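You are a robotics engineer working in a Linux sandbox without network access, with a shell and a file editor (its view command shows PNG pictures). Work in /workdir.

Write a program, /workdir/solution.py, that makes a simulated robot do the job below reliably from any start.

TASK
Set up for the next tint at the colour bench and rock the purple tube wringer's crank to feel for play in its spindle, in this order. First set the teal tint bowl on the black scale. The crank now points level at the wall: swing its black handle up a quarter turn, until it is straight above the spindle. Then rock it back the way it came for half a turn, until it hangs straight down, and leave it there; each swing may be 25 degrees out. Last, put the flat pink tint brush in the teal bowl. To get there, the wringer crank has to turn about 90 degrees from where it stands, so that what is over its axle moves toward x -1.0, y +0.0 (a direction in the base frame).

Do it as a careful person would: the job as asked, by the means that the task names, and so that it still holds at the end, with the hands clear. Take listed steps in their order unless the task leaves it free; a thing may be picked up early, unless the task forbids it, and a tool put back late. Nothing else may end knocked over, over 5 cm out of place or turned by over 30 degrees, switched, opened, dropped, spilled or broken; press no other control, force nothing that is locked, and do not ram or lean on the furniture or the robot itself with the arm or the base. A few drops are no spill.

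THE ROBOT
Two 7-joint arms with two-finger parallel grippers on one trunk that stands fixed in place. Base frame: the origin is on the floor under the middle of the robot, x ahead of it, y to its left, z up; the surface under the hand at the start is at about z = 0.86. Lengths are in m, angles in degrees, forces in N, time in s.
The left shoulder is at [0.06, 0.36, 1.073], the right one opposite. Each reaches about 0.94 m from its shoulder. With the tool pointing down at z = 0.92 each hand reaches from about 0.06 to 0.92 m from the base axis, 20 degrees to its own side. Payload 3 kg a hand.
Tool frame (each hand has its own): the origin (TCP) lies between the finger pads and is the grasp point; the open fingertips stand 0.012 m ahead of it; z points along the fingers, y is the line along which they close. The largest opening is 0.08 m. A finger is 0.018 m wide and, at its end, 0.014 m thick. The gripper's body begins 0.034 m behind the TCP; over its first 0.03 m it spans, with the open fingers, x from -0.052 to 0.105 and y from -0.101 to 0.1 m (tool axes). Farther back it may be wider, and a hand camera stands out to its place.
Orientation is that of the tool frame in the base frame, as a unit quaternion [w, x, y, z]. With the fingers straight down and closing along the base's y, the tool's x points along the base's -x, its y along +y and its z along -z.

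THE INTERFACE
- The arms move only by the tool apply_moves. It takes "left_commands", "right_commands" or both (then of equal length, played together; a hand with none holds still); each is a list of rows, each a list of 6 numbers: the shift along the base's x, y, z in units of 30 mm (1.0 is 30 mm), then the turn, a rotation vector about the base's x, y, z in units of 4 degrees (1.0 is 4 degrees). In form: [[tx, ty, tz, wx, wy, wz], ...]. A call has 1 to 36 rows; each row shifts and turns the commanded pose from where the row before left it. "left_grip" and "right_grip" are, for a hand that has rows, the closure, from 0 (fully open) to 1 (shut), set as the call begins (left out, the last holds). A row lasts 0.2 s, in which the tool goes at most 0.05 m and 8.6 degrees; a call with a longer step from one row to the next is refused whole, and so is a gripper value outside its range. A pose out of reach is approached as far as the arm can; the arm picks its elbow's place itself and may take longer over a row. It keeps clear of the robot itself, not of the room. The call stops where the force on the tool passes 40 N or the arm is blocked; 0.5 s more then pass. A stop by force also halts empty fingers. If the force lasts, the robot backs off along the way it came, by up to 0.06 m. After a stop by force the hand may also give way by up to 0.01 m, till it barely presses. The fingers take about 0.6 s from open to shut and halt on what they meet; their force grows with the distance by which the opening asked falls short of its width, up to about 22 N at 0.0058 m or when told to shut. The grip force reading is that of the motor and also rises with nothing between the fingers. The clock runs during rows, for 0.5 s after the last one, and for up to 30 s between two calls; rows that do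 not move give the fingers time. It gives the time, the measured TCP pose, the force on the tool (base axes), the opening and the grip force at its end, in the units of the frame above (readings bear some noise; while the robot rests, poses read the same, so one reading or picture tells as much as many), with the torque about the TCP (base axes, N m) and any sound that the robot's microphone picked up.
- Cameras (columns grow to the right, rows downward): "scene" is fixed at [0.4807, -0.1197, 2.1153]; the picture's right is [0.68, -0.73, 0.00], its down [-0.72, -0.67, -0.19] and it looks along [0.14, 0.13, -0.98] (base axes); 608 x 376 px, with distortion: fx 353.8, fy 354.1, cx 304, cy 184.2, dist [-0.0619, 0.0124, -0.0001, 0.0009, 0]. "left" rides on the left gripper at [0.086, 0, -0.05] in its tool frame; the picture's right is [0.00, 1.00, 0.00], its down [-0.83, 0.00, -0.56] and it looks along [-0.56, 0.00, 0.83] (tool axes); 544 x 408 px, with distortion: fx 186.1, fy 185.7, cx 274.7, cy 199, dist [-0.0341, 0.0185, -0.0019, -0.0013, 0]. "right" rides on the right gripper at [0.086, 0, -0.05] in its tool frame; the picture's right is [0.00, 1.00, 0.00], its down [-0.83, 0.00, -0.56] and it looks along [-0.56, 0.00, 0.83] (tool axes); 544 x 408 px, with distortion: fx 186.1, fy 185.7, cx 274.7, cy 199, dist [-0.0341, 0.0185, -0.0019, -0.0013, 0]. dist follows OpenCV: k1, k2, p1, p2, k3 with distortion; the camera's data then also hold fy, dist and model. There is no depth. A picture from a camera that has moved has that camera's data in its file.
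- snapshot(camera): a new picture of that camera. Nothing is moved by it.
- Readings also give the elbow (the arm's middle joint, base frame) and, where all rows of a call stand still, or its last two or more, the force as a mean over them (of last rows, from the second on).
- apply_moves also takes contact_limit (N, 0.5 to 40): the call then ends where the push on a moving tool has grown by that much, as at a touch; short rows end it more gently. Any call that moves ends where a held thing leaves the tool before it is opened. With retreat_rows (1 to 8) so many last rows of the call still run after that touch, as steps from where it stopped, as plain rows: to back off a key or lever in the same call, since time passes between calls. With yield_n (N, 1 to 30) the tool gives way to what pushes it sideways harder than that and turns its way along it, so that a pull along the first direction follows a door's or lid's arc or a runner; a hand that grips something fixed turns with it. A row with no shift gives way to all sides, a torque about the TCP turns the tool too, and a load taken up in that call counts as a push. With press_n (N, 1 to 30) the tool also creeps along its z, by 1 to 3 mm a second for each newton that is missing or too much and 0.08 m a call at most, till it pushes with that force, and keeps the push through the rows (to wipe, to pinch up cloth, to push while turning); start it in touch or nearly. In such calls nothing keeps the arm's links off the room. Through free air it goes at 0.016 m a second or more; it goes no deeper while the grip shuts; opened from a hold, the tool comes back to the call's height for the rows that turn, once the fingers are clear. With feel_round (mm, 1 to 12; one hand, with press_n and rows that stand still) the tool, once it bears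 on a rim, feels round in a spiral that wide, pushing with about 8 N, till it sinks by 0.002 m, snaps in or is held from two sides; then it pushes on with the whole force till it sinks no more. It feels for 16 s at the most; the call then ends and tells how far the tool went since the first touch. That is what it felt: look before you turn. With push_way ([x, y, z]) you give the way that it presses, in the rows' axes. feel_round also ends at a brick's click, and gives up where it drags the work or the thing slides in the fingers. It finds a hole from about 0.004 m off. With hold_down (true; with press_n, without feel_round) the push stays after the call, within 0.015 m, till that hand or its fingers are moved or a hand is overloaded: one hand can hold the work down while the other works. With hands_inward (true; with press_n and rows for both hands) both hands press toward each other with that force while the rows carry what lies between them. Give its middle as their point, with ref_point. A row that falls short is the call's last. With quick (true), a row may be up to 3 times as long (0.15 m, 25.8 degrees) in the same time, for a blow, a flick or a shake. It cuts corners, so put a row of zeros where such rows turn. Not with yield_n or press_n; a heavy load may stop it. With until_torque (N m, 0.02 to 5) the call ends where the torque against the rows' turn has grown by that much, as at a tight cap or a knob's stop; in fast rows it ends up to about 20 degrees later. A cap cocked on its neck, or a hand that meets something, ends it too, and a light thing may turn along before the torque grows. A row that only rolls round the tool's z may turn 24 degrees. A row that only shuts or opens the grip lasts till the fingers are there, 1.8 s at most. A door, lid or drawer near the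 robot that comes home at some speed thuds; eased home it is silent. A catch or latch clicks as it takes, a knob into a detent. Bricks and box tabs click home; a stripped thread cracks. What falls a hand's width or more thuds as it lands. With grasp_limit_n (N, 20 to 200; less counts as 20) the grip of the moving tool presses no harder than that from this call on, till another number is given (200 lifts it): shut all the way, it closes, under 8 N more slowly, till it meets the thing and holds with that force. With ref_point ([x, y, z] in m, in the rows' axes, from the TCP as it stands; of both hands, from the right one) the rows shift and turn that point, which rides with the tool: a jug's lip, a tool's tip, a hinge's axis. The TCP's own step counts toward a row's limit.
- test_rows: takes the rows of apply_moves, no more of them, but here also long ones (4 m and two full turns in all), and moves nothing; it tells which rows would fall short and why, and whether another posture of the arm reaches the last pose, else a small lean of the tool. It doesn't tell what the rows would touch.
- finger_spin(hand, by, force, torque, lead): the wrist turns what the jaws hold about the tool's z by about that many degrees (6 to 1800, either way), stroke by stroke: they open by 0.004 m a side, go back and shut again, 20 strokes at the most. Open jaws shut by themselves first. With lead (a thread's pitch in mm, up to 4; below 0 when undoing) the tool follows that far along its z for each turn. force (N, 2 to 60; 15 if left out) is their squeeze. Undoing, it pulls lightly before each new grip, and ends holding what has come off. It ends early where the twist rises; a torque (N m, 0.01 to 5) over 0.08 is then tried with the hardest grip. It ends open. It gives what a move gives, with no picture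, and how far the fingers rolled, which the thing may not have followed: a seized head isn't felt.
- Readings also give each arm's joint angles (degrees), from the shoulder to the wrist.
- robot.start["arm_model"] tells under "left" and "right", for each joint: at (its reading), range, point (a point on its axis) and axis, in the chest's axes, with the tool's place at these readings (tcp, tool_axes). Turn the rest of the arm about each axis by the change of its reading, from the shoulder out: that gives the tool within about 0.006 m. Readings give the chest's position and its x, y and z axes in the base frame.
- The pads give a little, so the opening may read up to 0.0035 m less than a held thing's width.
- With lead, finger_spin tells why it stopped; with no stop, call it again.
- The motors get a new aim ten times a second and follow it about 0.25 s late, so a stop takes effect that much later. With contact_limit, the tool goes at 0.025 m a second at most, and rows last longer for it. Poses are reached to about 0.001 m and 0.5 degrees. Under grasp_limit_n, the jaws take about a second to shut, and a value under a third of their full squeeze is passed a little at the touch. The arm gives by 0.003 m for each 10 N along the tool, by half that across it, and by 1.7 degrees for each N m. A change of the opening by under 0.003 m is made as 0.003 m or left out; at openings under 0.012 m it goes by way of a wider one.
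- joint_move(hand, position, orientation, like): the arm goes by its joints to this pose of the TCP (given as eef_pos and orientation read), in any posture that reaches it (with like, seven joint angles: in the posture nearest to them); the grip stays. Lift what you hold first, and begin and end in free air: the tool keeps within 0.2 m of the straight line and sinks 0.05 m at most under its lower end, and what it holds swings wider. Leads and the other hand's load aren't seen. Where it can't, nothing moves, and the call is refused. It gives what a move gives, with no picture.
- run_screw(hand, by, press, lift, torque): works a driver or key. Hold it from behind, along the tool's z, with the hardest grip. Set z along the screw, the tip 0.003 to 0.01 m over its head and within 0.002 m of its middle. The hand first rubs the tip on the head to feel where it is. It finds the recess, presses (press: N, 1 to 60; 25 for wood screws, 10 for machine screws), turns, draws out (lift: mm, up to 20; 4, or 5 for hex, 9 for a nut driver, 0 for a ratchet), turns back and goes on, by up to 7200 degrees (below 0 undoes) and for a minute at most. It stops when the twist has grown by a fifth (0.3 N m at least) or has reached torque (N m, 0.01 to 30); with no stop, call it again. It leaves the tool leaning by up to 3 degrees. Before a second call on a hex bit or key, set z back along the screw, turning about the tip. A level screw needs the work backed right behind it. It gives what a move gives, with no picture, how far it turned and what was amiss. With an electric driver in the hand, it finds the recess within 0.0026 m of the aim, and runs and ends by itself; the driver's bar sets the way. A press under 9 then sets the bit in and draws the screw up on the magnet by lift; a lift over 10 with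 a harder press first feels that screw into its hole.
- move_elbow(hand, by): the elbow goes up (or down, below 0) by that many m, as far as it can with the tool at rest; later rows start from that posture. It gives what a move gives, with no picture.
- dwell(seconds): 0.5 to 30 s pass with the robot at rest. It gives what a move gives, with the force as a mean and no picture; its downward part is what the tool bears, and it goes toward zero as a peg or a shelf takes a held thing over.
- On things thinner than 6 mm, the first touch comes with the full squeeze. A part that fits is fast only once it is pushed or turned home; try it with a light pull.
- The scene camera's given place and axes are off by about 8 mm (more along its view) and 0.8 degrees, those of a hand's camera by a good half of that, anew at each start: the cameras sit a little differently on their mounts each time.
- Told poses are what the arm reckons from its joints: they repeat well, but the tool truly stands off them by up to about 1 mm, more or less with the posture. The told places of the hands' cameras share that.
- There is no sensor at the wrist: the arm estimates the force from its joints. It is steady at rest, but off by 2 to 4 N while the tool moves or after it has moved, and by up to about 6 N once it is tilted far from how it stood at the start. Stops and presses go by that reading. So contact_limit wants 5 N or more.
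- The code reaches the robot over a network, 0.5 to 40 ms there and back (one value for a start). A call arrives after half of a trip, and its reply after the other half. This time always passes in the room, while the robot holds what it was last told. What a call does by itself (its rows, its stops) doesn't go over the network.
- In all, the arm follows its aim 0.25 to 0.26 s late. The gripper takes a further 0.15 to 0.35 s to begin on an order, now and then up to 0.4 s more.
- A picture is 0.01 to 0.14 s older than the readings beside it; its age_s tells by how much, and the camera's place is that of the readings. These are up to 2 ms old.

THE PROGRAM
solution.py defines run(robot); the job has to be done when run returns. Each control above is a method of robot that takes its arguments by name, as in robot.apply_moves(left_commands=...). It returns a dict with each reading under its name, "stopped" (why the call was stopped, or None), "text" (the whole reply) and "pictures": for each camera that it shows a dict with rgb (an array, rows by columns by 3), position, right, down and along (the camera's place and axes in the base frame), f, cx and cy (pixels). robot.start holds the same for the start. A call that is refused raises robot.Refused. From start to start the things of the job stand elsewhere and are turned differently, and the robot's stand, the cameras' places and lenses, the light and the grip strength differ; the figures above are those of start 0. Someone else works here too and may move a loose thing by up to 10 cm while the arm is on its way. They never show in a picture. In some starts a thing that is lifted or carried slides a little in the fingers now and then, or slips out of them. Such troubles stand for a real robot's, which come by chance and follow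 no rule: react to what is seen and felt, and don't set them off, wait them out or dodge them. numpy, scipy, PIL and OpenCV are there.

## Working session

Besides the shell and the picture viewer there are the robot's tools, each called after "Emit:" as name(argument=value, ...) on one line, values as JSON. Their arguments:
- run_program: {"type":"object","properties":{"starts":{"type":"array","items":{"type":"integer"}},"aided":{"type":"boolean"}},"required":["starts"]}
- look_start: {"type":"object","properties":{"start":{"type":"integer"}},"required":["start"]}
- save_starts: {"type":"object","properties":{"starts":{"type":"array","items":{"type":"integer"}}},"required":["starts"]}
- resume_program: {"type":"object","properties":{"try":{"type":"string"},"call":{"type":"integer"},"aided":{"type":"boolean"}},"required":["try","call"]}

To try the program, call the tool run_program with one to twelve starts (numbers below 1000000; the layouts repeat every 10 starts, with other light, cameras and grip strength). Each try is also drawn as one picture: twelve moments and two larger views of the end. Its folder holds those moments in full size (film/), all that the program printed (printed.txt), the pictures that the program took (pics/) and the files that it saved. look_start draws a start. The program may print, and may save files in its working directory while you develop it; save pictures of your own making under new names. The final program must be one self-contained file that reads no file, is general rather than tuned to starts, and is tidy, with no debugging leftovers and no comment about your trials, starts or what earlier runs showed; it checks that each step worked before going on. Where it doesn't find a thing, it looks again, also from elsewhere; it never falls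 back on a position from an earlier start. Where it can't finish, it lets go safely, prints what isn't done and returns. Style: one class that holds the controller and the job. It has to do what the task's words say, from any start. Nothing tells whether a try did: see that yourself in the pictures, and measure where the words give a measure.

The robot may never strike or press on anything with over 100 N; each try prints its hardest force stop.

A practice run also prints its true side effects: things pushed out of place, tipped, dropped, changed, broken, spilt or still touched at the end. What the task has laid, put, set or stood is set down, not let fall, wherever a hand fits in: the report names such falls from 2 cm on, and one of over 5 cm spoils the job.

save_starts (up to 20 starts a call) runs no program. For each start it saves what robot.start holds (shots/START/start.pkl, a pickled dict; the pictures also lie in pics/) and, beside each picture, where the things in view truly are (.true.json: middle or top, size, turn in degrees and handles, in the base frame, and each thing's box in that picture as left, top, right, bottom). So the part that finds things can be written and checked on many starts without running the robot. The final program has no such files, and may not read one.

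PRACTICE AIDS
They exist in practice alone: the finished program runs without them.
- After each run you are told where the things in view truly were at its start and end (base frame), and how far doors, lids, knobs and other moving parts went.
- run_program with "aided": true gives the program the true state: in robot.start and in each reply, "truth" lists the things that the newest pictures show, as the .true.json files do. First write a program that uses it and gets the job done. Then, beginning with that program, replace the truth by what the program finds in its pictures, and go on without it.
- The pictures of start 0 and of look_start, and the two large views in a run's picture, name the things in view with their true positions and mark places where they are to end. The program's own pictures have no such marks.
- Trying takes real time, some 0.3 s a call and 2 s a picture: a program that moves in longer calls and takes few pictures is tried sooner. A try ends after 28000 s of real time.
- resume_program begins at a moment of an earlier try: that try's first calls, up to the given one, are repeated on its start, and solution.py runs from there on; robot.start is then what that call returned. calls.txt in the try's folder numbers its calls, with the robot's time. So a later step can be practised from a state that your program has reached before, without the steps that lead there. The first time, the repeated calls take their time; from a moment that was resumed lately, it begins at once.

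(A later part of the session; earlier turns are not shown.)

Emit:
run_program(starts=[20,21,22,23,24,25,26,27,28,29], aided=true)

```text
start 20: the program ran to its end; ended at 135 s after 90 calls; force stops 0; side effects: none; picture: runs/011_start20/film.png
truly, at the start (base frame, m): tint bowl middle [0.495, -0.262, 0.888], turned -37.0 degrees; kitchen scale pan top [0.778, 0.115, 0.878], turned -90.0 degrees; wringer crank middle [0.838, 0.1, 1.108], turned to 90.0 degrees (shut 0.0, open 360.0); tint brush middle [0.529, 0.052, 0.863], turned -8.0 degrees
truly, at the end (base frame, m): tint bowl middle [0.759, 0.119, 0.906], turned -151.0 degrees; kitchen scale pan top [0.778, 0.115, 0.878], turned -90.0 degrees; wringer crank middle [0.803, 0.1, 1.07], turned to 5.4 degrees (shut 0.0, open 360.0); tint brush middle [0.722, 0.107, 0.935], turned 21.0 degrees; sponge middle [0.46, 0.6, 0.876]; colour cream tube middle [0.546, 0.45, 0.869], turned -90.0 degrees; colour cream tube middle [0.546, 0.395, 0.869], turned -90.0 degrees; colour cream tube middle [0.546, 0.34, 0.869], turned -90.0 degrees; tint bowl middle [0.582, 0.58, 0.888], turned 180.0 degrees; tube cap middle [0.61, 0.45, 0.874], turned -90.0 degrees; tube cap middle [0.61, 0.395, 0.874], turned -90.0 degrees; tube cap middle [0.61, 0.34, 0.874], turned -90.0 degrees
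truly, parts that move: wringer crank turns from 0 (shut) to 360 (open) degrees: 90 at the start, 5.4 to 181.5 on the way, 5.4 at the end; 30 vol developer pump slides from 0 (shut) to 13 (open) mm: -0 at the start, -0 to -0 on the way, -0 at the end; foil feed button slides from 0 (shut) to 3 (open) mm: -0 at the start, -0 to -0 on the way, -0 at the end; 20 vol developer pump slides from 0 (shut) to 13 (open) mm: -0 at the start, -0 to -0 on the way, -0 at the end; far left top colour drawer slides from 0 (shut) to 352 (open) mm: 0.3 at the start, 0.3 to 0.3 on the way, 0.3 at the end; kitchen scale tare button slides from 0 (shut) to 2 (open) mm: -0 at the start, -0 to -0 on the way, -0 at the end; mixer switch turns from -12 (shut) to 12 (open) degrees: -12 at the start, -12 to -12 on the way, -12 at the end; mixer head turns from 0 (shut) to 65 (open) degrees: -0 at the start, -0 to -0 on the way, -0 at the end
The bowl has slid in the fingers
Done: set the teal bowl on the scale
Done: rock the wringer's crank
The brush has slid in the fingers
Done: put the pink brush in the bowl

start 21: the program ran to its end; ended at 135 s after 91 calls; force stops 0; side effects: none; picture: runs/011_start21/film.png
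truly, at the start (base frame, m): tint bowl middle [0.45, -0.22, 0.888], turned 122.0 degrees; kitchen scale pan top [0.728, 0.142, 0.878], turned -90.0 degrees; wringer crank middle [0.788, 0.15, 1.108], turned to 90.0 degrees (shut 0.0, open 360.0); tint brush middle [0.465, 0.112, 0.863], turned 0.0 degrees
truly, at the end (base frame, m): tint bowl middle [0.704, 0.155, 0.906], turned -165.0 degrees; kitchen scale pan top [0.728, 0.142, 0.878], turned -90.0 degrees; wringer crank middle [0.752, 0.15, 1.069], turned to 4.1 degrees (shut 0.0, open 360.0); tint brush middle [0.669, 0.142, 0.935], turned 19.0 degrees; colour cream tube middle [0.496, 0.445, 0.869], turned -90.0 degrees; colour cream tube middle [0.496, 0.5, 0.869], turned -90.0 degrees; colour cream tube middle [0.496, 0.39, 0.869], turned -90.0 degrees; tube cap middle [0.56, 0.445, 0.874], turned -90.0 degrees; tube cap middle [0.56, 0.5, 0.874], turned -90.0 degrees; sponge middle [0.41, 0.65, 0.876]; tube cap middle [0.56, 0.39, 0.874], turned -90.0 degrees; tint bowl middle [0.532, 0.63, 0.888], turned 180.0 degrees
truly, parts that move: wringer crank turns from 0 (shut) to 360 (open) degrees: 90 at the start, 4.1 to 182.9 on the way, 4.1 at the end; kitchen scale tare button slides from 0 (shut) to 2 (open) mm: -0 at the start, -0 to -0 on the way, -0 at the end; 30 vol developer pump slides from 0 (shut) to 13 (open) mm: -0 at the start, -0 to -0 on the way, -0 at the end; far left top colour drawer slides from 0 (shut) to 352 (open) mm: 0.3 at the start, 0.3 to 0.3 on the way, 0.3 at the end; 20 vol developer pump slides from 0 (shut) to 13 (open) mm: -0 at the start, -0 to -0 on the way, -0 at the end; mixer switch turns from -12 (shut) to 12 (open) degrees: -12 at the start, -12 to -12 on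 the way, -12 at the end; mixer head turns from 0 (shut) to 65 (open) degrees: -0 at the start, -0 to -0 on the way, -0 at the end
The bowl has slid in the fingers
Done: set the teal bowl on the scale
Done: rock the wringer's crank
Done: put the pink brush in the bowl

start 22: the program ran to its end; ended at 363 s after 249 calls; force stops 0; side effects: none; picture: runs/011_start22/film.png
truly, at the start (base frame, m): tint bowl middle [0.601, -0.033, 0.888], turned 86.0 degrees; kitchen scale pan top [0.828, 0.153, 0.878], turned -90.0 degrees; wringer crank middle [0.888, 0.05, 1.108], turned to 90.0 degrees (shut 0.0, open 360.0); tint brush middle [0.565, 0.123, 0.863], turned 0.0 degrees
truly, at the end (base frame, m): tint bowl middle [0.809, 0.139, 0.906], turned -179.0 degrees; kitchen scale pan top [0.828, 0.153, 0.878], turned -90.0 degrees; wringer crank middle [0.855, 0.05, 1.07], turned to 9.3 degrees (shut 0.0, open 360.0); tint brush middle [0.566, 0.12, 0.863], turned 2.0 degrees; sponge middle [0.51, 0.55, 0.876]; colour cream tube middle [0.596, 0.4, 0.869], turned -90.0 degrees; colour cream tube middle [0.596, 0.345, 0.869], turned -90.0 degrees; tint bowl middle [0.632, 0.53, 0.888], turned 180.0 degrees
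truly, parts that move: wringer crank turns from 0 (shut) to 360 (open) degrees: 90 at the start, 9.3 to 174.1 on the way, 9.3 at the end; kitchen scale tare button slides from 0 (shut) to 2 (open) mm: -0 at the start, -0 to -0 on the way, -0 at the end; 20 vol developer pump slides from 0 (shut) to 13 (open) mm: -0 at the start, -0 to -0 on the way, -0 at the end; far left top colour drawer slides from 0 (shut) to 352 (open) mm: 0.3 at the start, 0.3 to 0.3 on the way, 0.3 at the end; mixer whisk turns from 0 (shut) to 360 (open) degrees: 0 at the start, 0 to 0 on the way, 0 at the end; 30 vol developer pump slides from 0 (shut) to 13 (open) mm: -0 at the start, -0 to -0 on the way, -0 at the end; mixer switch turns from -12 (shut) to 12 (open) degrees: -12 at the start, -12 to -12 on the way, -12 at the end
The bowl has slid in the fingers
Done: set the teal bowl on the scale
Done: rock the wringer's crank
The bowl stands elsewhere now
The bowl stands elsewhere now
The left hand stopped short: stopped in row 10 (left hand): the force on the tool changed by as much as was asked; the commanded pose now lies on the row's line, as far along as the tool got
The bowl stands elsewhere now
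The bowl stands elsewhere now
The bowl stands elsewhere now
The bowl stands elsewhere now
The bowl stands elsewhere now
Stopped, as the brush could not be brought to its place. Not done: put the pink brush in the bowl

start 23: the program ran to its end; ended at 159 s after 107 calls; force stops 0; side effects: none; picture: runs/011_start23/film.png
truly, at the start (base frame, m): tint bowl middle [0.42, -0.123, 0.888], turned -175.0 degrees; kitchen scale pan top [0.678, 0.216, 0.878], turned -90.0 degrees; wringer crank middle [0.738, 0.1, 1.108], turned to 90.0 degrees (shut 0.0, open 360.0); tint brush middle [0.378, 0.123, 0.863], turned -3.0 degrees
truly, at the end (base frame, m): tint bowl middle [0.663, 0.206, 0.906], turned 150.0 degrees; kitchen scale pan top [0.678, 0.216, 0.878], turned -90.0 degrees; wringer crank middle [0.704, 0.1, 1.07], turned to 6.9 degrees (shut 0.0, open 360.0); tint brush middle [0.623, 0.197, 0.934], turned 0.0 degrees; colour cream tube middle [0.446, 0.45, 0.869], turned -90.0 degrees; colour cream tube middle [0.446, 0.395, 0.869], turned -90.0 degrees; tube cap middle [0.51, 0.45, 0.874], turned -90.0 degrees; sponge middle [0.36, 0.6, 0.876]; tint bowl middle [0.482, 0.58, 0.888], turned 180.0 degrees; tube cap middle [0.51, 0.395, 0.874], turned -90.0 degrees; colour cream tube middle [0.446, 0.34, 0.869], turned -90.0 degrees; tube cap middle [0.51, 0.34, 0.874], turned -90.0 degrees; tint brush middle [0.415, 0.256, 0.863], turned 0.0 degrees
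truly, parts that move: wringer crank turns from 0 (shut) to 360 (open) degrees: 90 at the start, 6.9 to 183.1 on the way, 6.9 at the end; kitchen scale tare button slides from 0 (shut) to 2 (open) mm: -0 at the start, -0 to -0 on the way, -0 at the end; far left top colour drawer slides from 0 (shut) to 352 (open) mm: 0.3 at the start, 0.3 to 0.3 on the way, 0.3 at the end; mixer switch turns from -12 (shut) to 12 (open) degrees: -12 at the start, -12 to -12 on the way, -12 at the end; 20 vol developer pump slides from 0 (shut) to 13 (open) mm: -0 at the start, -0 to -0 on the way, -0 at the end; 30 vol developer pump slides from 0 (shut) to 13 (open) mm: -0 at the start, -0 to -0 on the way, -0 at the end; mixer head turns from 0 (shut) to 65 (open) degrees: -0 at the start, -0 to -0 on the way, -0 at the end; mixer whisk turns from 0 (shut) to 360 (open) degrees: 0 at the start, 0 to 0 on the way, 0 at the end
The bowl has slid in the fingers
Done: set the teal bowl on the scale
Done: rock the wringer's crank
The right hand stopped short: stopped in row 7 (right hand): the held thing left the tool; the commanded pose is now the measured one
The brush has slid in the fingers
Done: put the pink brush in the bowl

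start 24: the program ran to its end; ended at 214 s after 144 calls; force stops 0; side effects: none; picture: runs/011_start24/film.png
truly, at the start (base frame, m): tint bowl middle [0.469, -0.242, 0.888], turned 139.0 degrees; kitchen scale pan top [0.728, 0.043, 0.878], turned -90.0 degrees; wringer crank middle [0.788, 0.05, 1.108], turned to 90.0 degrees (shut 0.0, open 360.0); tint brush middle [0.444, -0.026, 0.863], turned -6.0 degrees
truly, at the end (base frame, m): tint bowl middle [0.706, 0.063, 0.906], turned -180.0 degrees; kitchen scale pan top [0.728, 0.043, 0.878], turned -90.0 degrees; wringer crank middle [0.752, 0.05, 1.07], turned to 4.6 degrees (shut 0.0, open 360.0); tint brush middle [0.672, 0.042, 0.935], turned 22.0 degrees; sponge middle [0.41, 0.55, 0.876]; colour cream tube middle [0.496, 0.4, 0.869], turned -90.0 degrees; tint bowl middle [0.532, 0.53, 0.888], turned 180.0 degrees; colour cream tube middle [0.496, 0.345, 0.869], turned -90.0 degrees; tube cap middle [0.56, 0.4, 0.874], turned -90.0 degrees; tube cap middle [0.56, 0.345, 0.874], turned -90.0 degrees; colour cream tube middle [0.496, 0.29, 0.869], turned -90.0 degrees; tube cap middle [0.56, 0.29, 0.874], turned -90.0 degrees
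truly, parts that move: wringer crank turns from 0 (shut) to 360 (open) degrees: 90 at the start, 4.5 to 179.2 on the way, 4.6 at the end; kitchen scale tare button slides from 0 (shut) to 2 (open) mm: -0 at the start, -0 to -0 on the way, -0 at the end; 30 vol developer pump slides from 0 (shut) to 13 (open) mm: -0 at the start, -0 to -0 on the way, -0 at the end; 20 vol developer pump slides from 0 (shut) to 13 (open) mm: -0 at the start, -0 to -0 on the way, -0 at the end; far left top colour drawer slides from 0 (shut) to 352 (open) mm: 0.3 at the start, 0.3 to 0.3 on the way, 0.3 at the end; mixer switch turns from -12 (shut) to 12 (open) degrees: -12 at the start, -12 to -12 on the way, -12 at the end; mixer head turns from 0 (shut) to 65 (open) degrees: -0 at the start, -0 to -0 on the way, -0 at the end
The bowl has slid in the fingers
Done: set the teal bowl on the scale
Done: rock the wringer's crank
The bowl stands elsewhere now
The bowl stands elsewhere now
Done: put the pink brush in the bowl

start 25: the program ran to its end; ended at 133 s after 90 calls; force stops 0; side effects: none; picture: runs/011_start25/film.png
truly, at the start (base frame, m): tint bowl middle [0.535, -0.282, 0.888], turned -116.0 degrees; kitchen scale pan top [0.778, 0.086, 0.878], turned -90.0 degrees; wringer crank middle [0.838, 0.05, 1.108], turned to 90.0 degrees (shut 0.0, open 360.0); tint brush middle [0.515, 0.056, 0.863], turned 0.0 degrees; colour cream tube middle [0.78, 0.11, 1.08], turned -90.0 degrees
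truly, at the end (base frame, m): tint bowl middle [0.758, 0.092, 0.906], turned 180.0 degrees; kitchen scale pan top [0.778, 0.086, 0.878], turned -90.0 degrees; wringer crank middle [0.802, 0.05, 1.07], turned to 5.2 degrees (shut 0.0, open 360.0); tint brush middle [0.721, 0.091, 0.935], turned 1.0 degrees; sponge middle [0.46, 0.55, 0.876]; colour cream tube middle [0.546, 0.4, 0.869], turned -90.0 degrees; tint bowl middle [0.582, 0.53, 0.888], turned 180.0 degrees; colour cream tube middle [0.546, 0.345, 0.869], turned -90.0 degrees; tube cap middle [0.61, 0.4, 0.874], turned -90.0 degrees; colour cream tube middle [0.546, 0.29, 0.869], turned -90.0 degrees; tube cap middle [0.61, 0.345, 0.874], turned -90.0 degrees
truly, parts that move: wringer crank turns from 0 (shut) to 360 (open) degrees: 90 at the start, 5.2 to 175.7 on the way, 5.2 at the end; 30 vol developer pump slides from 0 (shut) to 13 (open) mm: -0 at the start, -0 to -0 on the way, -0 at the end; kitchen scale tare button slides from 0 (shut) to 2 (open) mm: -0 at the start, -0 to -0 on the way, -0 at the end; far left top colour drawer slides from 0 (shut) to 352 (open) mm: 0.3 at the start, 0.3 to 0.3 on the way, 0.3 at the end; 20 vol developer pump slides from 0 (shut) to 13 (open) mm: -0 at the start, -0 to -0 on the way, -0 at the end; mixer switch turns from -12 (shut) to 12 (open) degrees: -12 at the start, -12 to -12 on the way, -12 at the end; mixer head turns from 0 (shut) to 65 (open) degrees: -0 at the start, -0 to -0 on the way, -0 at the end
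The bowl has slid in the fingers
Done: set the teal bowl on the scale
Done: rock the wringer's crank
Done: put the pink brush in the bowl

start 26: the program ran to its end; ended at 352 s after 245 calls; force stops 0; side effects: none; picture: runs/011_start26/film.png
truly, at the start (base frame, m): tint bowl middle [0.584, -0.156, 0.888], turned -154.0 degrees; kitchen scale pan top [0.728, 0.224, 0.878], turned -90.0 degrees; wringer crank middle [0.788, 0.1, 1.108], turned to 90.0 degrees (shut 0.0, open 360.0); tint brush middle [0.465, 0.194, 0.863], turned 0.0 degrees; colour cream tube middle [0.73, 0.16, 1.08], turned -90.0 degrees
truly, at the end (base frame, m): tint bowl middle [0.707, 0.202, 0.906], turned 180.0 degrees; kitchen scale pan top [0.728, 0.224, 0.878], turned -90.0 degrees; wringer crank middle [0.754, 0.1, 1.07], turned to 7.8 degrees (shut 0.0, open 360.0); tint brush middle [0.465, 0.189, 0.863], turned 1.0 degrees; colour cream tube middle [0.496, 0.45, 0.869], turned -90.0 degrees; sponge middle [0.41, 0.6, 0.876]; colour cream tube middle [0.496, 0.395, 0.869], turned -90.0 degrees; colour cream tube middle [0.496, 0.34, 0.869], turned -90.0 degrees; tube cap middle [0.56, 0.45, 0.874], turned -90.0 degrees; tint bowl middle [0.532, 0.58, 0.888], turned 180.0 degrees; tube cap middle [0.56, 0.395, 0.874], turned -90.0 degrees; tube cap middle [0.56, 0.34, 0.874], turned -90.0 degrees; tint brush middle [0.465, 0.264, 0.863], turned 0.0 degrees
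truly, parts that move: wringer crank turns from 0 (shut) to 360 (open) degrees: 90 at the start, 7.7 to 180.7 on the way, 7.8 at the end; 30 vol developer pump slides from 0 (shut) to 13 (open) mm: -0 at the start, -0 to -0 on the way, -0 at the end; 20 vol developer pump slides from 0 (shut) to 13 (open) mm: -0 at the start, -0 to -0 on the way, -0 at the end; kitchen scale tare button slides from 0 (shut) to 2 (open) mm: -0 at the start, -0 to -0 on the way, -0 at the end; far left top colour drawer slides from 0 (shut) to 352 (open) mm: 0.3 at the start, 0.3 to 0.3 on the way, 0.3 at the end; mixer whisk turns from 0 (shut) to 360 (open) degrees: 0 at the start, 0 to 0 on the way, 0 at the end; mixer switch turns from -12 (shut) to 12 (open) degrees: -12 at the start, -12 to -12 on the way, -12 at the end; mixer head turns from 0 (shut) to 65 (open) degrees: -0 at the start, -0 to -0 on the way, -0 at the end
The bowl has slid in the fingers
Done: set the teal bowl on the scale
Done: rock the wringer's crank
The bowl stands elsewhere now
The left hand stopped short: stopped in row 10 (left hand): the force on the tool changed by as much as was asked; the commanded pose now lies on the row's line, as far along as the tool got
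The bowl stands elsewhere now
The bowl stands elsewhere now
The bowl stands elsewhere now
The bowl stands elsewhere now
The left hand stopped short: stopped in row 10 (left hand): the force on the tool changed by as much as was asked; the commanded pose now lies on the row's line, as far along as the tool got
The left hand stopped short: stopped in row 10 (left hand): the force on the tool changed by as much as was asked; the commanded pose now lies on the row's line, as far along as the tool got
The bowl stands elsewhere now
The bowl stands elsewhere now
The left hand stopped short: stopped in row 10 (left hand): the force on the tool changed by as much as was asked; the commanded pose now lies on the row's line, as far along as the tool got
Stopped, as the brush could not be brought to its place. Not done: put the pink brush in the bowl

start 27: the program ran to its end; ended at 433 s after 248 calls; force stops 0; side effects: none; picture: runs/011_start27/film.png
truly, at the start (base frame, m): tint bowl middle [0.552, -0.082, 0.888], turned -7.0 degrees; kitchen scale pan top [0.828, 0.193, 0.878], turned -90.0 degrees; wringer crank middle [0.888, 0.05, 1.108], turned to 90.0 degrees (shut 0.0, open 360.0); tint brush middle [0.555, 0.138, 0.863], turned -168.0 degrees
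truly, at the end (base frame, m): tint bowl middle [0.805, 0.174, 0.906], turned 167.0 degrees; kitchen scale pan top [0.828, 0.193, 0.878], turned -90.0 degrees; wringer crank middle [0.854, 0.05, 1.07], turned to 7.0 degrees (shut 0.0, open 360.0); tint brush middle [0.767, 0.164, 0.935], turned 6.0 degrees; sponge middle [0.51, 0.55, 0.876]; colour cream tube middle [0.596, 0.4, 0.869], turned -90.0 degrees; colour cream tube middle [0.596, 0.345, 0.869], turned -90.0 degrees; tint bowl middle [0.632, 0.53, 0.888], turned 180.0 degrees
truly, parts that move: wringer crank turns from 0 (shut) to 360 (open) degrees: 90 at the start, 7 to 172.4 on the way, 7 at the end; 20 vol developer pump slides from 0 (shut) to 13 (open) mm: -0 at the start, -0 to -0 on the way, -0 at the end; 30 vol developer pump slides from 0 (shut) to 13 (open) mm: -0 at the start, -0 to -0 on the way, -0 at the end; kitchen scale tare button slides from 0 (shut) to 2 (open) mm: -0 at the start, -0 to -0 on the way, -0 at the end; far left top colour drawer slides from 0 (shut) to 352 (open) mm: 0.3 at the start, 0.3 to 0.3 on the way, 0.3 at the end; mixer whisk turns from 0 (shut) to 360 (open) degrees: 0 at the start, 0 to 0 on the way, 0 at the end; mixer switch turns from -12 (shut) to 12 (open) degrees: -12 at the start, -12 to -12 on the way, -12 at the end; mixer head turns from 0 (shut) to 65 (open) degrees: -0 at the start, -0 to -0 on the way, -0 at the end
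The bowl has slid in the fingers
Done: set the teal bowl on the scale
Done: rock the wringer's crank
The brush lies elsewhere now
The bowl stands elsewhere now
The brush has slid in the fingers
The bowl stands elsewhere now
The brush has slid in the fingers
The bowl stands elsewhere now
The bowl stands elsewhere now
The left hand stopped short: stopped in row 10 (left hand): the force on the tool changed by as much as was asked; the commanded pose now lies on the row's line, as far along as the tool got
The bowl stands elsewhere now
The brush has slid in the fingers
The brush has slid in the fingers
Done: put the pink brush in the bowl

start 28: the program ran to its end; ended at 149 s after 100 calls; force stops 0; side effects: none; picture: runs/011_start28/film.png
truly, at the start (base frame, m): tint bowl middle [0.479, -0.147, 0.888], turned -63.0 degrees; kitchen scale pan top [0.728, 0.107, 0.878], turned -90.0 degrees; wringer crank middle [0.788, 0.1, 1.108], turned to 90.0 degrees (shut 0.0, open 360.0); tint brush middle [0.453, 0.035, 0.863], turned -173.0 degrees; colour cream tube middle [0.73, 0.16, 1.08], turned -90.0 degrees
truly, at the end (base frame, m): tint bowl middle [0.708, 0.118, 0.906], turned -165.0 degrees; kitchen scale pan top [0.728, 0.107, 0.878], turned -90.0 degrees; wringer crank middle [0.753, 0.1, 1.07], turned to 5.6 degrees (shut 0.0, open 360.0); tint brush middle [0.669, 0.12, 0.935], turned 2.0 degrees; colour cream tube middle [0.496, 0.45, 0.869], turned -90.0 degrees; sponge middle [0.41, 0.6, 0.876]; colour cream tube middle [0.496, 0.395, 0.869], turned -90.0 degrees; tube cap middle [0.56, 0.45, 0.874], turned -90.0 degrees; colour cream tube middle [0.496, 0.34, 0.869], turned -90.0 degrees; tint bowl middle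 [0.532, 0.58, 0.888], turned 180.0 degrees; tube cap middle [0.56, 0.395, 0.874], turned -90.0 degrees; tube cap middle [0.56, 0.34, 0.874], turned -90.0 degrees
truly, parts that move: wringer crank turns from 0 (shut) to 360 (open) degrees: 90 at the start, 5.5 to 182.6 on the way, 5.6 at the end; kitchen scale tare button slides from 0 (shut) to 2 (open) mm: -0 at the start, -0 to -0 on the way, -0 at the end; 30 vol developer pump slides from 0 (shut) to 13 (open) mm: -0 at the start, -0 to -0 on the way, -0 at the end; 20 vol developer pump slides from 0 (shut) to 13 (open) mm: -0 at the start, -0 to -0 on the way, -0 at the end; mixer switch turns from -12 (shut) to 12 (open) degrees: -12 at the start, -12 to -12 on the way, -12 at the end; mixer head turns from 0 (shut) to 65 (open) degrees: -0 at the start, -0 to -0 on the way, -0 at the end; far left top colour drawer slides from 0 (shut) to 352 (open) mm: 0.3 at the start, 0.3 to 0.3 on the way, 0.3 at the end
The bowl has slid in the fingers
Done: set the teal bowl on the scale
Done: rock the wringer's crank
The brush lies elsewhere now
Done: put the pink brush in the bowl

start 29: the program ran to its end; ended at 136 s after 90 calls; force stops 0; side effects: none; picture: runs/011_start29/film.png
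truly, at the start (base frame, m): tint bowl middle [0.386, -0.224, 0.888], turned -26.0 degrees; kitchen scale pan top [0.678, 0.125, 0.878], turned -90.0 degrees; wringer crank middle [0.738, 0.1, 1.108], turned to 90.0 degrees (shut 0.0, open 360.0); tint brush middle [0.439, 0.029, 0.863], turned -43.0 degrees; colour cream tube middle [0.68, 0.16, 1.08], turned -90.0 degrees
truly, at the end (base frame, m): tint bowl middle [0.662, 0.126, 0.906], turned -149.0 degrees; kitchen scale pan top [0.678, 0.125, 0.878], turned -90.0 degrees; wringer crank middle [0.701, 0.1, 1.069], turned to 3.3 degrees (shut 0.0, open 360.0); tint brush middle [0.626, 0.113, 0.935], turned 25.0 degrees; colour cream tube middle [0.446, 0.45, 0.869], turned -90.0 degrees; colour cream tube middle [0.446, 0.395, 0.869], turned -90.0 degrees; tube cap middle [0.51, 0.45, 0.874], turned -90.0 degrees; sponge middle [0.36, 0.6, 0.876]; tint bowl middle [0.482, 0.58, 0.888], turned 180.0 degrees; tube cap middle [0.51, 0.395, 0.874], turned -90.0 degrees; colour cream tube middle [0.446, 0.34, 0.869], turned -90.0 degrees; tube cap middle [0.51, 0.34, 0.874], turned -90.0 degrees
truly, parts that move: wringer crank turns from 0 (shut) to 360 (open) degrees: 90 at the start, 3.3 to 178.5 on the way, 3.3 at the end; 30 vol developer pump slides from 0 (shut) to 13 (open) mm: -0 at the start, -0 to -0 on the way, -0 at the end; 20 vol developer pump slides from 0 (shut) to 13 (open) mm: -0 at the start, -0 to -0 on the way, -0 at the end; kitchen scale tare button slides from 0 (shut) to 2 (open) mm: -0 at the start, -0 to -0 on the way, -0 at the end; mixer switch turns from -12 (shut) to 12 (open) degrees: -12 at the start, -12 to -12 on the way, -12 at the end; mixer head turns from 0 (shut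) to 65 (open) degrees: -0 at the start, -0 to -0 on the way, -0 at the end; far left top colour drawer slides from 0 (shut) to 352 (open) mm: 0.3 at the start, 0.3 to 0.3 on the way, 0.3 at the end
Done: set the teal bowl on the scale
Done: rock the wringer's crank
Done: put the pink brush in the bowl
```

```bash
cd /workdir; ls dev runs; wc -l dev/p*.py; cat dev/p0_head.py dev/p1_geom.py dev/p2_plan.py
```

```text
dev:
a.py
b.py
base.py
build.sh
cal.pkl
cal1.py
cal2.py
cal3.py
col.py
exp1.py
exp2.py
final.py
force_rim.py
log.py
mont.py
offplan.py
old
p0_head.py
p1_geom.py
p2_plan.py
p3_ways.py
p4_see.py
p5_job.py
rep.py
sights.pkl
sub.py
t_cover.py
t_hold.py
t_hold2.py
t_lay.py
t_loc.py
t_padfit.py
t_pads.py
t_rep.py
t_survey.py
t_why.py
truthconv.py
vis.py

runs:
002_start1
003_start0
004_start0
005_start0
006_start1
006_start4
007_start0
007_start1
008_start2
008_start3
008_start4
008_start5
008_start6
008_start7
008_start8
008_start9
009_start10
009_start13
009_start16
010_start10
010_start13
010_start16
011_start20
011_start21
011_start22
011_start23
011_start24
011_start25
011_start26
011_start27
011_start28
011_start29
   97 dev/p0_head.py
  127 dev/p1_geom.py
  128 dev/p2_plan.py
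  162 dev/p3_ways.py
  267 dev/p4_see.py
  233 dev/p5_job.py
 1014 total
"""Colour bench: teal bowl onto the scale, rock the wringer's crank, pink brush into the bowl.

A pose is (x, y, z, heading, pitch, side, last), in m and degrees.
  Tool:   the fingers point down, are spun about their own axis by `last`, leaned sideways,
          leaned forward and turned to the heading.
  Thing:  the origin lies on its underside (for the wringer: on its spindle); `last` is the
          crank's angle, from level at the wall upward.
Things are found by fitting their outlines to the pictures. Each way is chosen among many by
its clearance and by the strain on the arm.
"""
import itertools

import cv2
import numpy as np
from scipy import ndimage
from scipy.spatial.transform import Rotation

HANDS = ("left", "right")
CAMERAS = (*HANDS, "scene")
SIDE = {"left": 1.0, "right": -1.0}
FULL_OPEN = 0.08
OPENING = {"bowl": 0.062, "brush": 0.036, "handle": 0.046}
GRIPPED = {"bowl": (0.0008, 0.036), "brush": (0.006, 0.018), "handle": (0.011, 0.024)}
ATTEMPTS = 7
SECOND_TRY, BLOCKED = 8.0, 100.0

# Stand-offs over a thing and back from the crank's handle, and the lift off the bench.
ABOVE, HOVER, FAR, NEAR, LIFT = 0.12, 0.05, 0.15, 0.06, 0.038
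# Ways to carry: (detour toward the robot, least heights at the three keys on the way, cost).
CARRIES = ((0, (LIFT, LIFT, LIFT), 0), (0.07, (LIFT, LIFT, LIFT), 0), (0.14, (LIFT, LIFT, LIFT), 0),
           (0, (LIFT, LIFT, 0.09), 0.5), (0, (0.09, 0.09, 0.09), 1.2))

# The bowl heads from its tab to its middle, the brush from its tail to its bristles, the scale
# from its display to its pan, and the wringer from its head to its post.
BENCH_Z, BENCH_FRONT = 0.86, -0.35
RIM_R, RIM_Z, FOOT_R = 0.066, 0.0555, 0.04
BOWL_WALL = ((FOOT_R, 0.0), (0.056, 0.026), (RIM_R, RIM_Z))
TAB_R, TAB_END, TAB_HALF, TAB_Z = 0.085, 0.1015, 0.015, 0.052
BRUSH_TIP, BRUSH_Z, BRUSH_SLOPE, BRUSH_INSIDE = 0.105, 0.006, 23.0, 0.112
BRUSH_HEAD = ((0.0735, 0.021), (0.059, 0.021), (0.033, 0.007))
BRUSH_HANDLE = ((0.05, 0.0085), (-0.04, 0.0054), (-0.105, 0.003))
SCALE_Z, SCALE_FRONT, SCALE_BACK, SCALE_HALF = 0.018, -0.127, 0.089, 0.0845
SPINDLE_Z, CRANK_R, HANDLE_R, HANDLE_SPAN = 0.248, 0.048, 0.0083, (-0.059, -0.012)
HEAD_BOXES = (((-0.0407, 0.0034, -0.086), (0.0, 0.0077, 0.011)),
              ((-0.0407, 0.0551, -0.086), (0.0, 0.0594, 0.011)),
              ((-0.0407, 0.0034, -0.086), (0.0, 0.0594, -0.021)))
NOZZLE = (-0.019, 0.032, -0.095)
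CRANK_UP, CRANK_DOWN = 93.0, -89.0

# Boxes round the wringer and the fittings of its bench, in the wringer's frame.
FITTINGS = {
    "head": ((-0.043, 0.0, -0.096), (0.008, 0.063, 0.04)),
    "post": ((0.1, 0.0, -0.25), (0.16, 0.06, 0.055)),
    "bracket": ((0.0, 0.015, -0.06), (0.11, 0.045, -0.02)),
    "spouts": ((0.0, -1.5, -0.022), (0.4, -0.18, 0.012)),
    "bottles": ((0.08, -1.5, -0.25), (0.4, -0.14, 0.012)),
    "mixer": ((-0.09, 0.24, -0.25), (0.4, 1.0, 0.07)),
    "shelf": ((0.2, -1.5, 0.22), (0.6, 1.5, 1.0)),
    "wall": ((0.3, -1.5, -0.25), (0.6, 1.5, 1.0))}

# Hue range, least saturation and least chroma, after balancing a picture on its grey parts.
COLOURS = {"bowl": (165, 198, 0.3, 0.11), "brush": (312, 358, 0.2, 0.18), "wringer": (246, 295, 0.33, 0.07)}
DARK = 0.33
# How far a camera may be shifted (m) and turned (rad) on its mount.
MOUNT_ERROR = {"left": (0.005, 0.008), "right": (0.005, 0.008), "scene": (0.008, 0.012)}
GOOD_MATCH, SURE_MATCH = 0.6, 0.85
# Further places to look from, for the left hand: (y, heading, pitch).
LOOKOUTS = ((0.12, 0, 10), (0.3, -20, 35), (0.0, -35, 10))

# The map of the bench, and the heights in it: (height probed, height assumed for what is there).
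MAP_LOW, MAP_CELL, MAP_SHAPE = (0.15, -0.7), 0.004, (240, 350)
FLAT_THINGS, LOW_THINGS, TALL_THINGS = 0.008, 0.02, 0.058
MAP_LEVELS = ((0.003, FLAT_THINGS), (0.014, LOW_THINGS), (0.045, TALL_THINGS))

# The hand in the tool frame; balls are (x, y, z, radius) round its body, camera and wrist.
FINGER_AHEAD, FINGER_HALF, FOREARM_R, STRAIGHT_ELBOW = 0.012, 0.009, 0.085, 30.0
PAD_LOW, PAD_HIGH = (-0.0094, 0.0008, -0.0041), (0.0076, 0.0102, 0.0115)
HAND_BALLS = np.array(
    [(x, y, z, 0.022) for x, z in ((-0.03, -0.055), (0.01, -0.055), (0.0, -0.09))
     for y in np.linspace(-0.08, 0.08, 7)]
    + [(0.09, 0.0, -0.06, 0.02), (0.055, 0.0, -0.08, 0.015)]
    + [(0.043, y, -0.125, 0.028) for y in (-0.043, 0.043)]
    + [(0.0, 0.0, z, 0.048) for z in (-0.12, -0.16, -0.2, -0.25)])


class TintBench:
    def __init__(self, robot):
        self.robot = robot
        self.state = robot.start
        self.arms = {hand: {key: np.array(value, float) for key, value in model.items()}
                     for hand, model in robot.start["arm_model"].items()}
        self.at = {hand: self.unspun(*self.tool(hand)) for hand in HANDS}
        self.mounts = {camera: np.zeros(6) for camera in CAMERAS}
        self.things = {}
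        self.clutter = {}
        self.way_back = None

    # ------------------------------------------------------------------ geometry

    @staticmethod
    def turn(axis, degrees):
        """Rotation matrices about one unit axis, for any array of angles."""
        angle = np.radians(np.asarray(degrees, float))[..., None, None]
        x, y, z = axis
        cross = np.array([[0, -z, y], [z, 0, -x], [-y, x, 0]])
        return np.eye(3) + np.sin(angle) * cross + (1 - np.cos(angle)) * (cross @ cross)

    @classmethod
    def thing_axes(cls, pose):
        return cls.turn((0, 0, 1), pose[..., 3]) @ cls.turn((0, -1, 0), pose[..., 4]) @ cls.turn((1, 0, 0), pose[..., 5])

    @classmethod
    def tool_axes(cls, pose):
        return cls.thing_axes(pose) @ cls.turn((0, 0, 1), pose[..., 6]) * (-1, 1, -1)

    @staticmethod
    def pose(place, heading=0.0, pitch=0.0, side=0.0, last=0.0):
        return np.array([*place, heading, pitch, side, last], float)

    @classmethod
    def placed(cls, pose, points):
        """Points of a thing's own frame in the base frame."""
        return np.asarray(points) @ cls.thing_axes(pose).T + pose[:3]

    @classmethod
    def local(cls, pose, points):
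        """Points of the base frame in a thing's own frame."""
        return (points - pose[:3]) @ cls.thing_axes(pose)

    @staticmethod
    def wrapped(degrees, middle=0.0):
        return (degrees - middle + 180) % 360 - 180 + middle

    @staticmethod
    def shifted(pose, by):
        return np.concatenate([pose[:3] + by, pose[3:]])

    @classmethod
    def apart(cls, a, b):
        """How far the ends of a thing move from one pose to another."""
        ends = ((-0.09, 0, 0), (0.06, 0, 0))
        return np.linalg.norm(cls.placed(a, ends) - cls.placed(b, ends), axis=1).max()

    @staticmethod
    def ring(radius, z, count=32):
        angle = np.linspace(0, 2 * np.pi, count, endpoint=False)
        return np.column_stack([radius * np.cos(angle), radius * np.sin(angle), np.full(count, z)])

    @staticmethod
    def box(low, high):
        return np.array(list(itertools.product(*zip(low, high))))

    @staticmethod
    def handle_place(angle, along):
        """A point on the axis of the crank's handle, in the wringer's frame."""
        angle = np.radians(angle)
        return np.array([CRANK_R * np.cos(angle), along, CRANK_R * np.sin(angle)])

    # ------------------------------------------------------------------ moving

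    def tool(self, hand):
        """The measured place and axes of a hand's tool."""
        w, x, y, z = self.state[hand + "_orientation"]
        return np.array(self.state[hand + "_eef_pos"]), Rotation.from_quat([x, y, z, w]).as_matrix()

    def unspun(self, place, axes):
        """The tool pose of a place and axes."""
        heading, lean, side = Rotation.from_matrix(axes * (-1, 1, -1)).as_euler("ZYX", degrees=True)
        return self.pose(place, heading, -lean, side)

    def width(self, hand):
        return self.state[hand + "_gripper_width"]

    def rows(self, place, axes, poses):
        """The rows that lead from a place and axes through these poses."""
        places = np.vstack([place, poses[:, :3]])
        frames = np.concatenate([axes[None], self.tool_axes(poses)])
        turns = Rotation.from_matrix(frames[1:] @ frames[:-1].transpose(0, 2, 1))
        return np.c_[np.diff(places, axis=0) / 0.03, turns.as_rotvec(degrees=True) / 4].tolist()

    def steps(self, keys, shift, swing):
        """Poses along the key poses, at most that far and that many degrees apart."""
        poses = []
        for a, b in zip(keys[:-1], keys[1:]):
            frames = self.tool_axes(np.linspace(a, b, 25))
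            turns = Rotation.from_matrix(frames[1:] @ frames[:-1].transpose(0, 2, 1))
            angle = 24 * np.degrees(turns.magnitude().max())
            count = int(max(np.linalg.norm(b[:3] - a[:3]) / shift, angle / swing)) + 1
            poses.extend(np.linspace(a, b, count + 1)[1:])
        return np.array(poses)

    def move(self, hand, keys, pace=1.0, loaded=False, **options):
        """Moves through the key poses; tells whether the hand came to the last one unstopped.

        A loaded hand is bent off its aim, so its rows go on from the aim and not from the reading.
        """
        path = self.steps([self.at[hand], *keys], 0.036 * pace, 6.5 * pace ** 0.5)
        for part in np.array_split(path, (len(path) - 1) // 34 + 1):
            origin = (self.at[hand][:3], self.tool_axes(self.at[hand])) if loaded else self.tool(hand)
            rows = self.rows(*origin, part) + [[0.0] * 6] * 2
            self.state = self.robot.apply_moves(**{hand + "_commands": rows}, **options)
            place, axes = self.tool(hand)
            tried = np.vstack([self.at[hand], part])
            miss = (np.linalg.norm(tried[:, :3] - place, axis=1)
                    + 0.1 * np.linalg.norm(self.tool_axes(tried) - axes, axis=(1, 2)))
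            if self.state["stopped"] or miss[-1] > 0.02:
                self.at[hand] = np.r_[place, tried[miss.argmin(), 3:]]
                print(f"The {hand} hand stopped short: {self.state['stopped'] or 'out of reach'}")
                return False
            self.at[hand] = part[-1]
        return True

    def set_width(self, hand, width):
        closure = float(np.clip(1 - width / FULL_OPEN, 0, 1))
        self.state = self.robot.apply_moves(**{hand + "_commands": [[0.0] * 6], hand + "_grip": closure})

    def holding(self, hand, name):
        low, high = GRIPPED[name]
        return low < self.width(hand) < high

    def rest_pose(self, hand):
        """Out of the other arm's way, with the camera on the bench."""
        return self.pose((0.38, 0.46 * SIDE[hand], 1.24), -40 * SIDE[hand], 20)

    # ------------------------------------------------------------------ rating ways

    def links(self, hand, joints):
        """For rows of joint angles: points on the joints' axes, these axes, and the tool."""
        arm = self.arms[hand]
        frame = np.tile(np.eye(3), (len(joints), 1, 1))
        origin = np.tile(self.state["chest position"], (len(joints), 1))
        points, axes = [], []
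        for point, axis, change in zip(arm["point"], arm["axis"], (joints - arm["at"]).T):
            points.append(origin + frame @ point)
            axes.append(frame @ axis)
            frame = frame @ self.turn(axis / np.linalg.norm(axis), change)
            origin = points[-1] - frame @ point
        return np.stack(points, 1), np.stack(axes, 1), origin + frame @ arm["tcp"], frame @ arm["tool_axes"].T

    def follow(self, hand, paths):
        """Predicts the arm along many paths: the strain of each, and points along the forearm."""
        low, high = self.arms[hand]["range"].T
        joints = np.tile(self.state[hand + "_joint angles"], (len(paths), 1))
        frames = self.tool_axes(paths)
        strain = np.zeros(len(paths))
        forearm = []
        for k in range(paths.shape[1]):
            for _ in range(4):
                points, axes, place, frame = self.links(hand, joints)
                twist = 0.5 * np.cross(frame, frames[:, k], axis=1).sum(2)
                error = np.c_[paths[:, k, :3] - place, 0.3 * twist]
                jacobian = np.concatenate([np.cross(axes, place[:, None] - points), 0.3 * axes], 2)
                gram = jacobian.transpose(0, 2, 1) @ jacobian + 2e-4 * np.eye(6)
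                step = np.degrees(jacobian @ np.linalg.solve(gram, error[..., None]))[..., 0]
                joints = np.clip(joints + np.clip(step, -15, 15), low, high)
            room = np.minimum(joints - low, high - joints)
            room[:, 3] = np.minimum(room[:, 3], joints[:, 3] - STRAIGHT_ELBOW)
            missed = (np.linalg.norm(error, axis=1) > 0.004) | (room.min(1) < 4)
            strain = np.maximum(strain, (np.clip(1 - room / 30, 0, 1) ** 2).sum(1) + BLOCKED * missed)
            forearm.append(np.linspace(points[:, 3], points[:, 4], 5, axis=1))
        return strain, np.stack(forearm, 1)

    def solids(self):
        """What to keep clear of, as upright prisms: name, pose, lower and upper corner, edge radius."""
        wringer, scale, bowl = (self.things[name] for name in ("wringer", "scale", "bowl"))
        x, _, z = self.handle_place(wringer[6], 0)
        return [(name, wringer, low, high, 0) for name, (low, high) in FITTINGS.items()] + [
            ("handle", wringer, (x - HANDLE_R, HANDLE_SPAN[0], z - HANDLE_R), (x + HANDLE_R, 0, z + HANDLE_R), 0),
            ("scale", scale, (SCALE_FRONT, -SCALE_HALF, 0), (SCALE_BACK, SCALE_HALF, SCALE_Z), 0),
            ("bowl", bowl, (0, 0, 0), (0, 0, RIM_Z), RIM_R),
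            ("bowl", bowl, (-TAB_END, -TAB_HALF, 0), (0, TAB_HALF, RIM_Z), 0)]

    def gaps(self, centres, radii, skip=(), heights=(LOW_THINGS, TALL_THINGS), solids=True):
        """For each path, the least gap between its balls and each solid or height of clutter."""
        def gap(across, upward):
            inside = np.minimum(np.maximum(across, upward), 0)
            outside = np.hypot(np.maximum(across, 0), np.maximum(upward, 0))
            return (inside + outside - radii).reshape(len(centres), -1).min(1)

        centres = centres.astype(np.float32)
        rows, columns = np.moveaxis(self.cells(centres), -1, 0)
        gaps = [gap(self.clutter[height][rows, columns], centres[..., 2] - BENCH_Z - height) for height in heights]
        for name, pose, low, high, radius in self.solids() * solids:
            if name not in skip:
                local = (centres - np.float32(pose[:3])) @ np.float32(self.turn((0, 0, 1), pose[3]))
                beyond = np.maximum(np.float32(low) - local, local - np.float32(high))
                across = np.hypot(np.maximum(beyond[..., 0], 0), np.maximum(beyond[..., 1], 0))
                gaps.append(gap(across - radius, beyond[..., 2]))
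        return np.array(gaps)

    @staticmethod
    def tightness(gaps, wanted, blocked=BLOCKED):
        return (np.clip(1 - gaps / wanted, 0, 3) ** 2).sum(0) + blocked * (gaps.min(0) < 0)

    def crowding(self, paths, target, load=None):
        """The cost of how near the hand and its load come to the things around, along each path.

        The fingers may touch the target. load is (index at which it has been lifted, index from
        which it may come near the bowl, its balls in the tool frame).
        """
        def spread(balls, part=slice(None)):
            return balls[..., None, :, :3] @ frames[:, part].swapaxes(-1, -2) + paths[:, part, None, :3]

        frames = self.tool_axes(paths)
        body = spread(HAND_BALLS)
        fingers = spread(np.array([(0, sign * (OPENING[target] / 2 + out), z) for sign in (-1, 1)
                                   for out, z in ((0.007, 0.003), (0.008, -0.01), (0.016, -0.025))]))
        over_bench = (body[..., 2] - HAND_BALLS[:, 3]).min((1, 2)) - BENCH_Z - FLAT_THINGS
        cost = self.tightness(over_bench[None], 0.01)
        cost += self.tightness(self.gaps(body, HAND_BALLS[:, 3], [target] * (target == "bowl")), 0.035)
        cost += self.tightness(self.gaps(fingers, FINGER_HALF, [target], [TALL_THINGS]), 0.02)
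        cost += self.tightness(self.gaps(fingers, FINGER_HALF, (), [FLAT_THINGS], solids=False), 0.01, blocked=1)
        if load:
            lifted, entry, balls = load
            for part, skip in ((slice(lifted, entry + 1), target), (slice(entry, None), "bowl")):
                gaps = self.gaps(spread(balls, part), balls[:, None, :, 3], [skip, "scale"], [TALL_THINGS])
                cost += self.tightness(gaps + 0.006, 0.02)
        return cost

    def rate(self, hand, keys, costs, target, load=None):
        """Adds to the costs of ways through key poses: BLOCKED and more where the arm would not pass."""
        tried = np.argsort(costs + self.crowding(keys, target, load))[:600]
        keys = np.concatenate([np.tile(self.at[hand], (len(tried), 1, 1)), keys[tried]], 1)
        change = np.abs(np.diff(keys, axis=1))
        length = np.linalg.norm(change[..., :3], axis=2) + 0.002 * change[..., 3:].max(2)
        counts = (length.max(0) / 0.05).astype(int) + 1
        paths = np.concatenate([np.linspace(keys[:, k], keys[:, k + 1], count + 1, axis=1)[:, 1:]
                                for k, count in enumerate(counts)], 1)
        ends = np.cumsum(counts) - 1
        load = load and (ends[load[0]], ends[load[1]], load[2][tried])
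        strain, forearm = self.follow(hand, paths)
        total = np.full(len(costs), np.inf)
        total[tried] = (costs[tried] + 0.2 * length.sum(1) + strain + self.crowding(paths, target, load)
                        + self.tightness(self.gaps(forearm, FOREARM_R), 0.03))
        return total

    def in_reach(self, hand, keys):
        path = self.steps([self.at[hand], *keys], 0.5, 60.0)
        if len(path) > 36:
            path = path[np.linspace(0, len(path) - 1, 36).round().astype(int)]
        try:
            return "fall short" not in self.robot.test_rows(**{hand + "_commands": self.rows(*self.tool(hand), path)})["text"]
        except self.robot.Refused:
            return False

    def best(self, options):
        """Of (cost, hand, keys, hold), the cheapest that the arm itself reckons to be in reach."""
        for cost, hand, keys, hold in sorted(options, key=lambda option: option[0])[:10]:
            if cost < BLOCKED and self.in_reach(hand, keys):
                return hand, keys, hold
        return None
```

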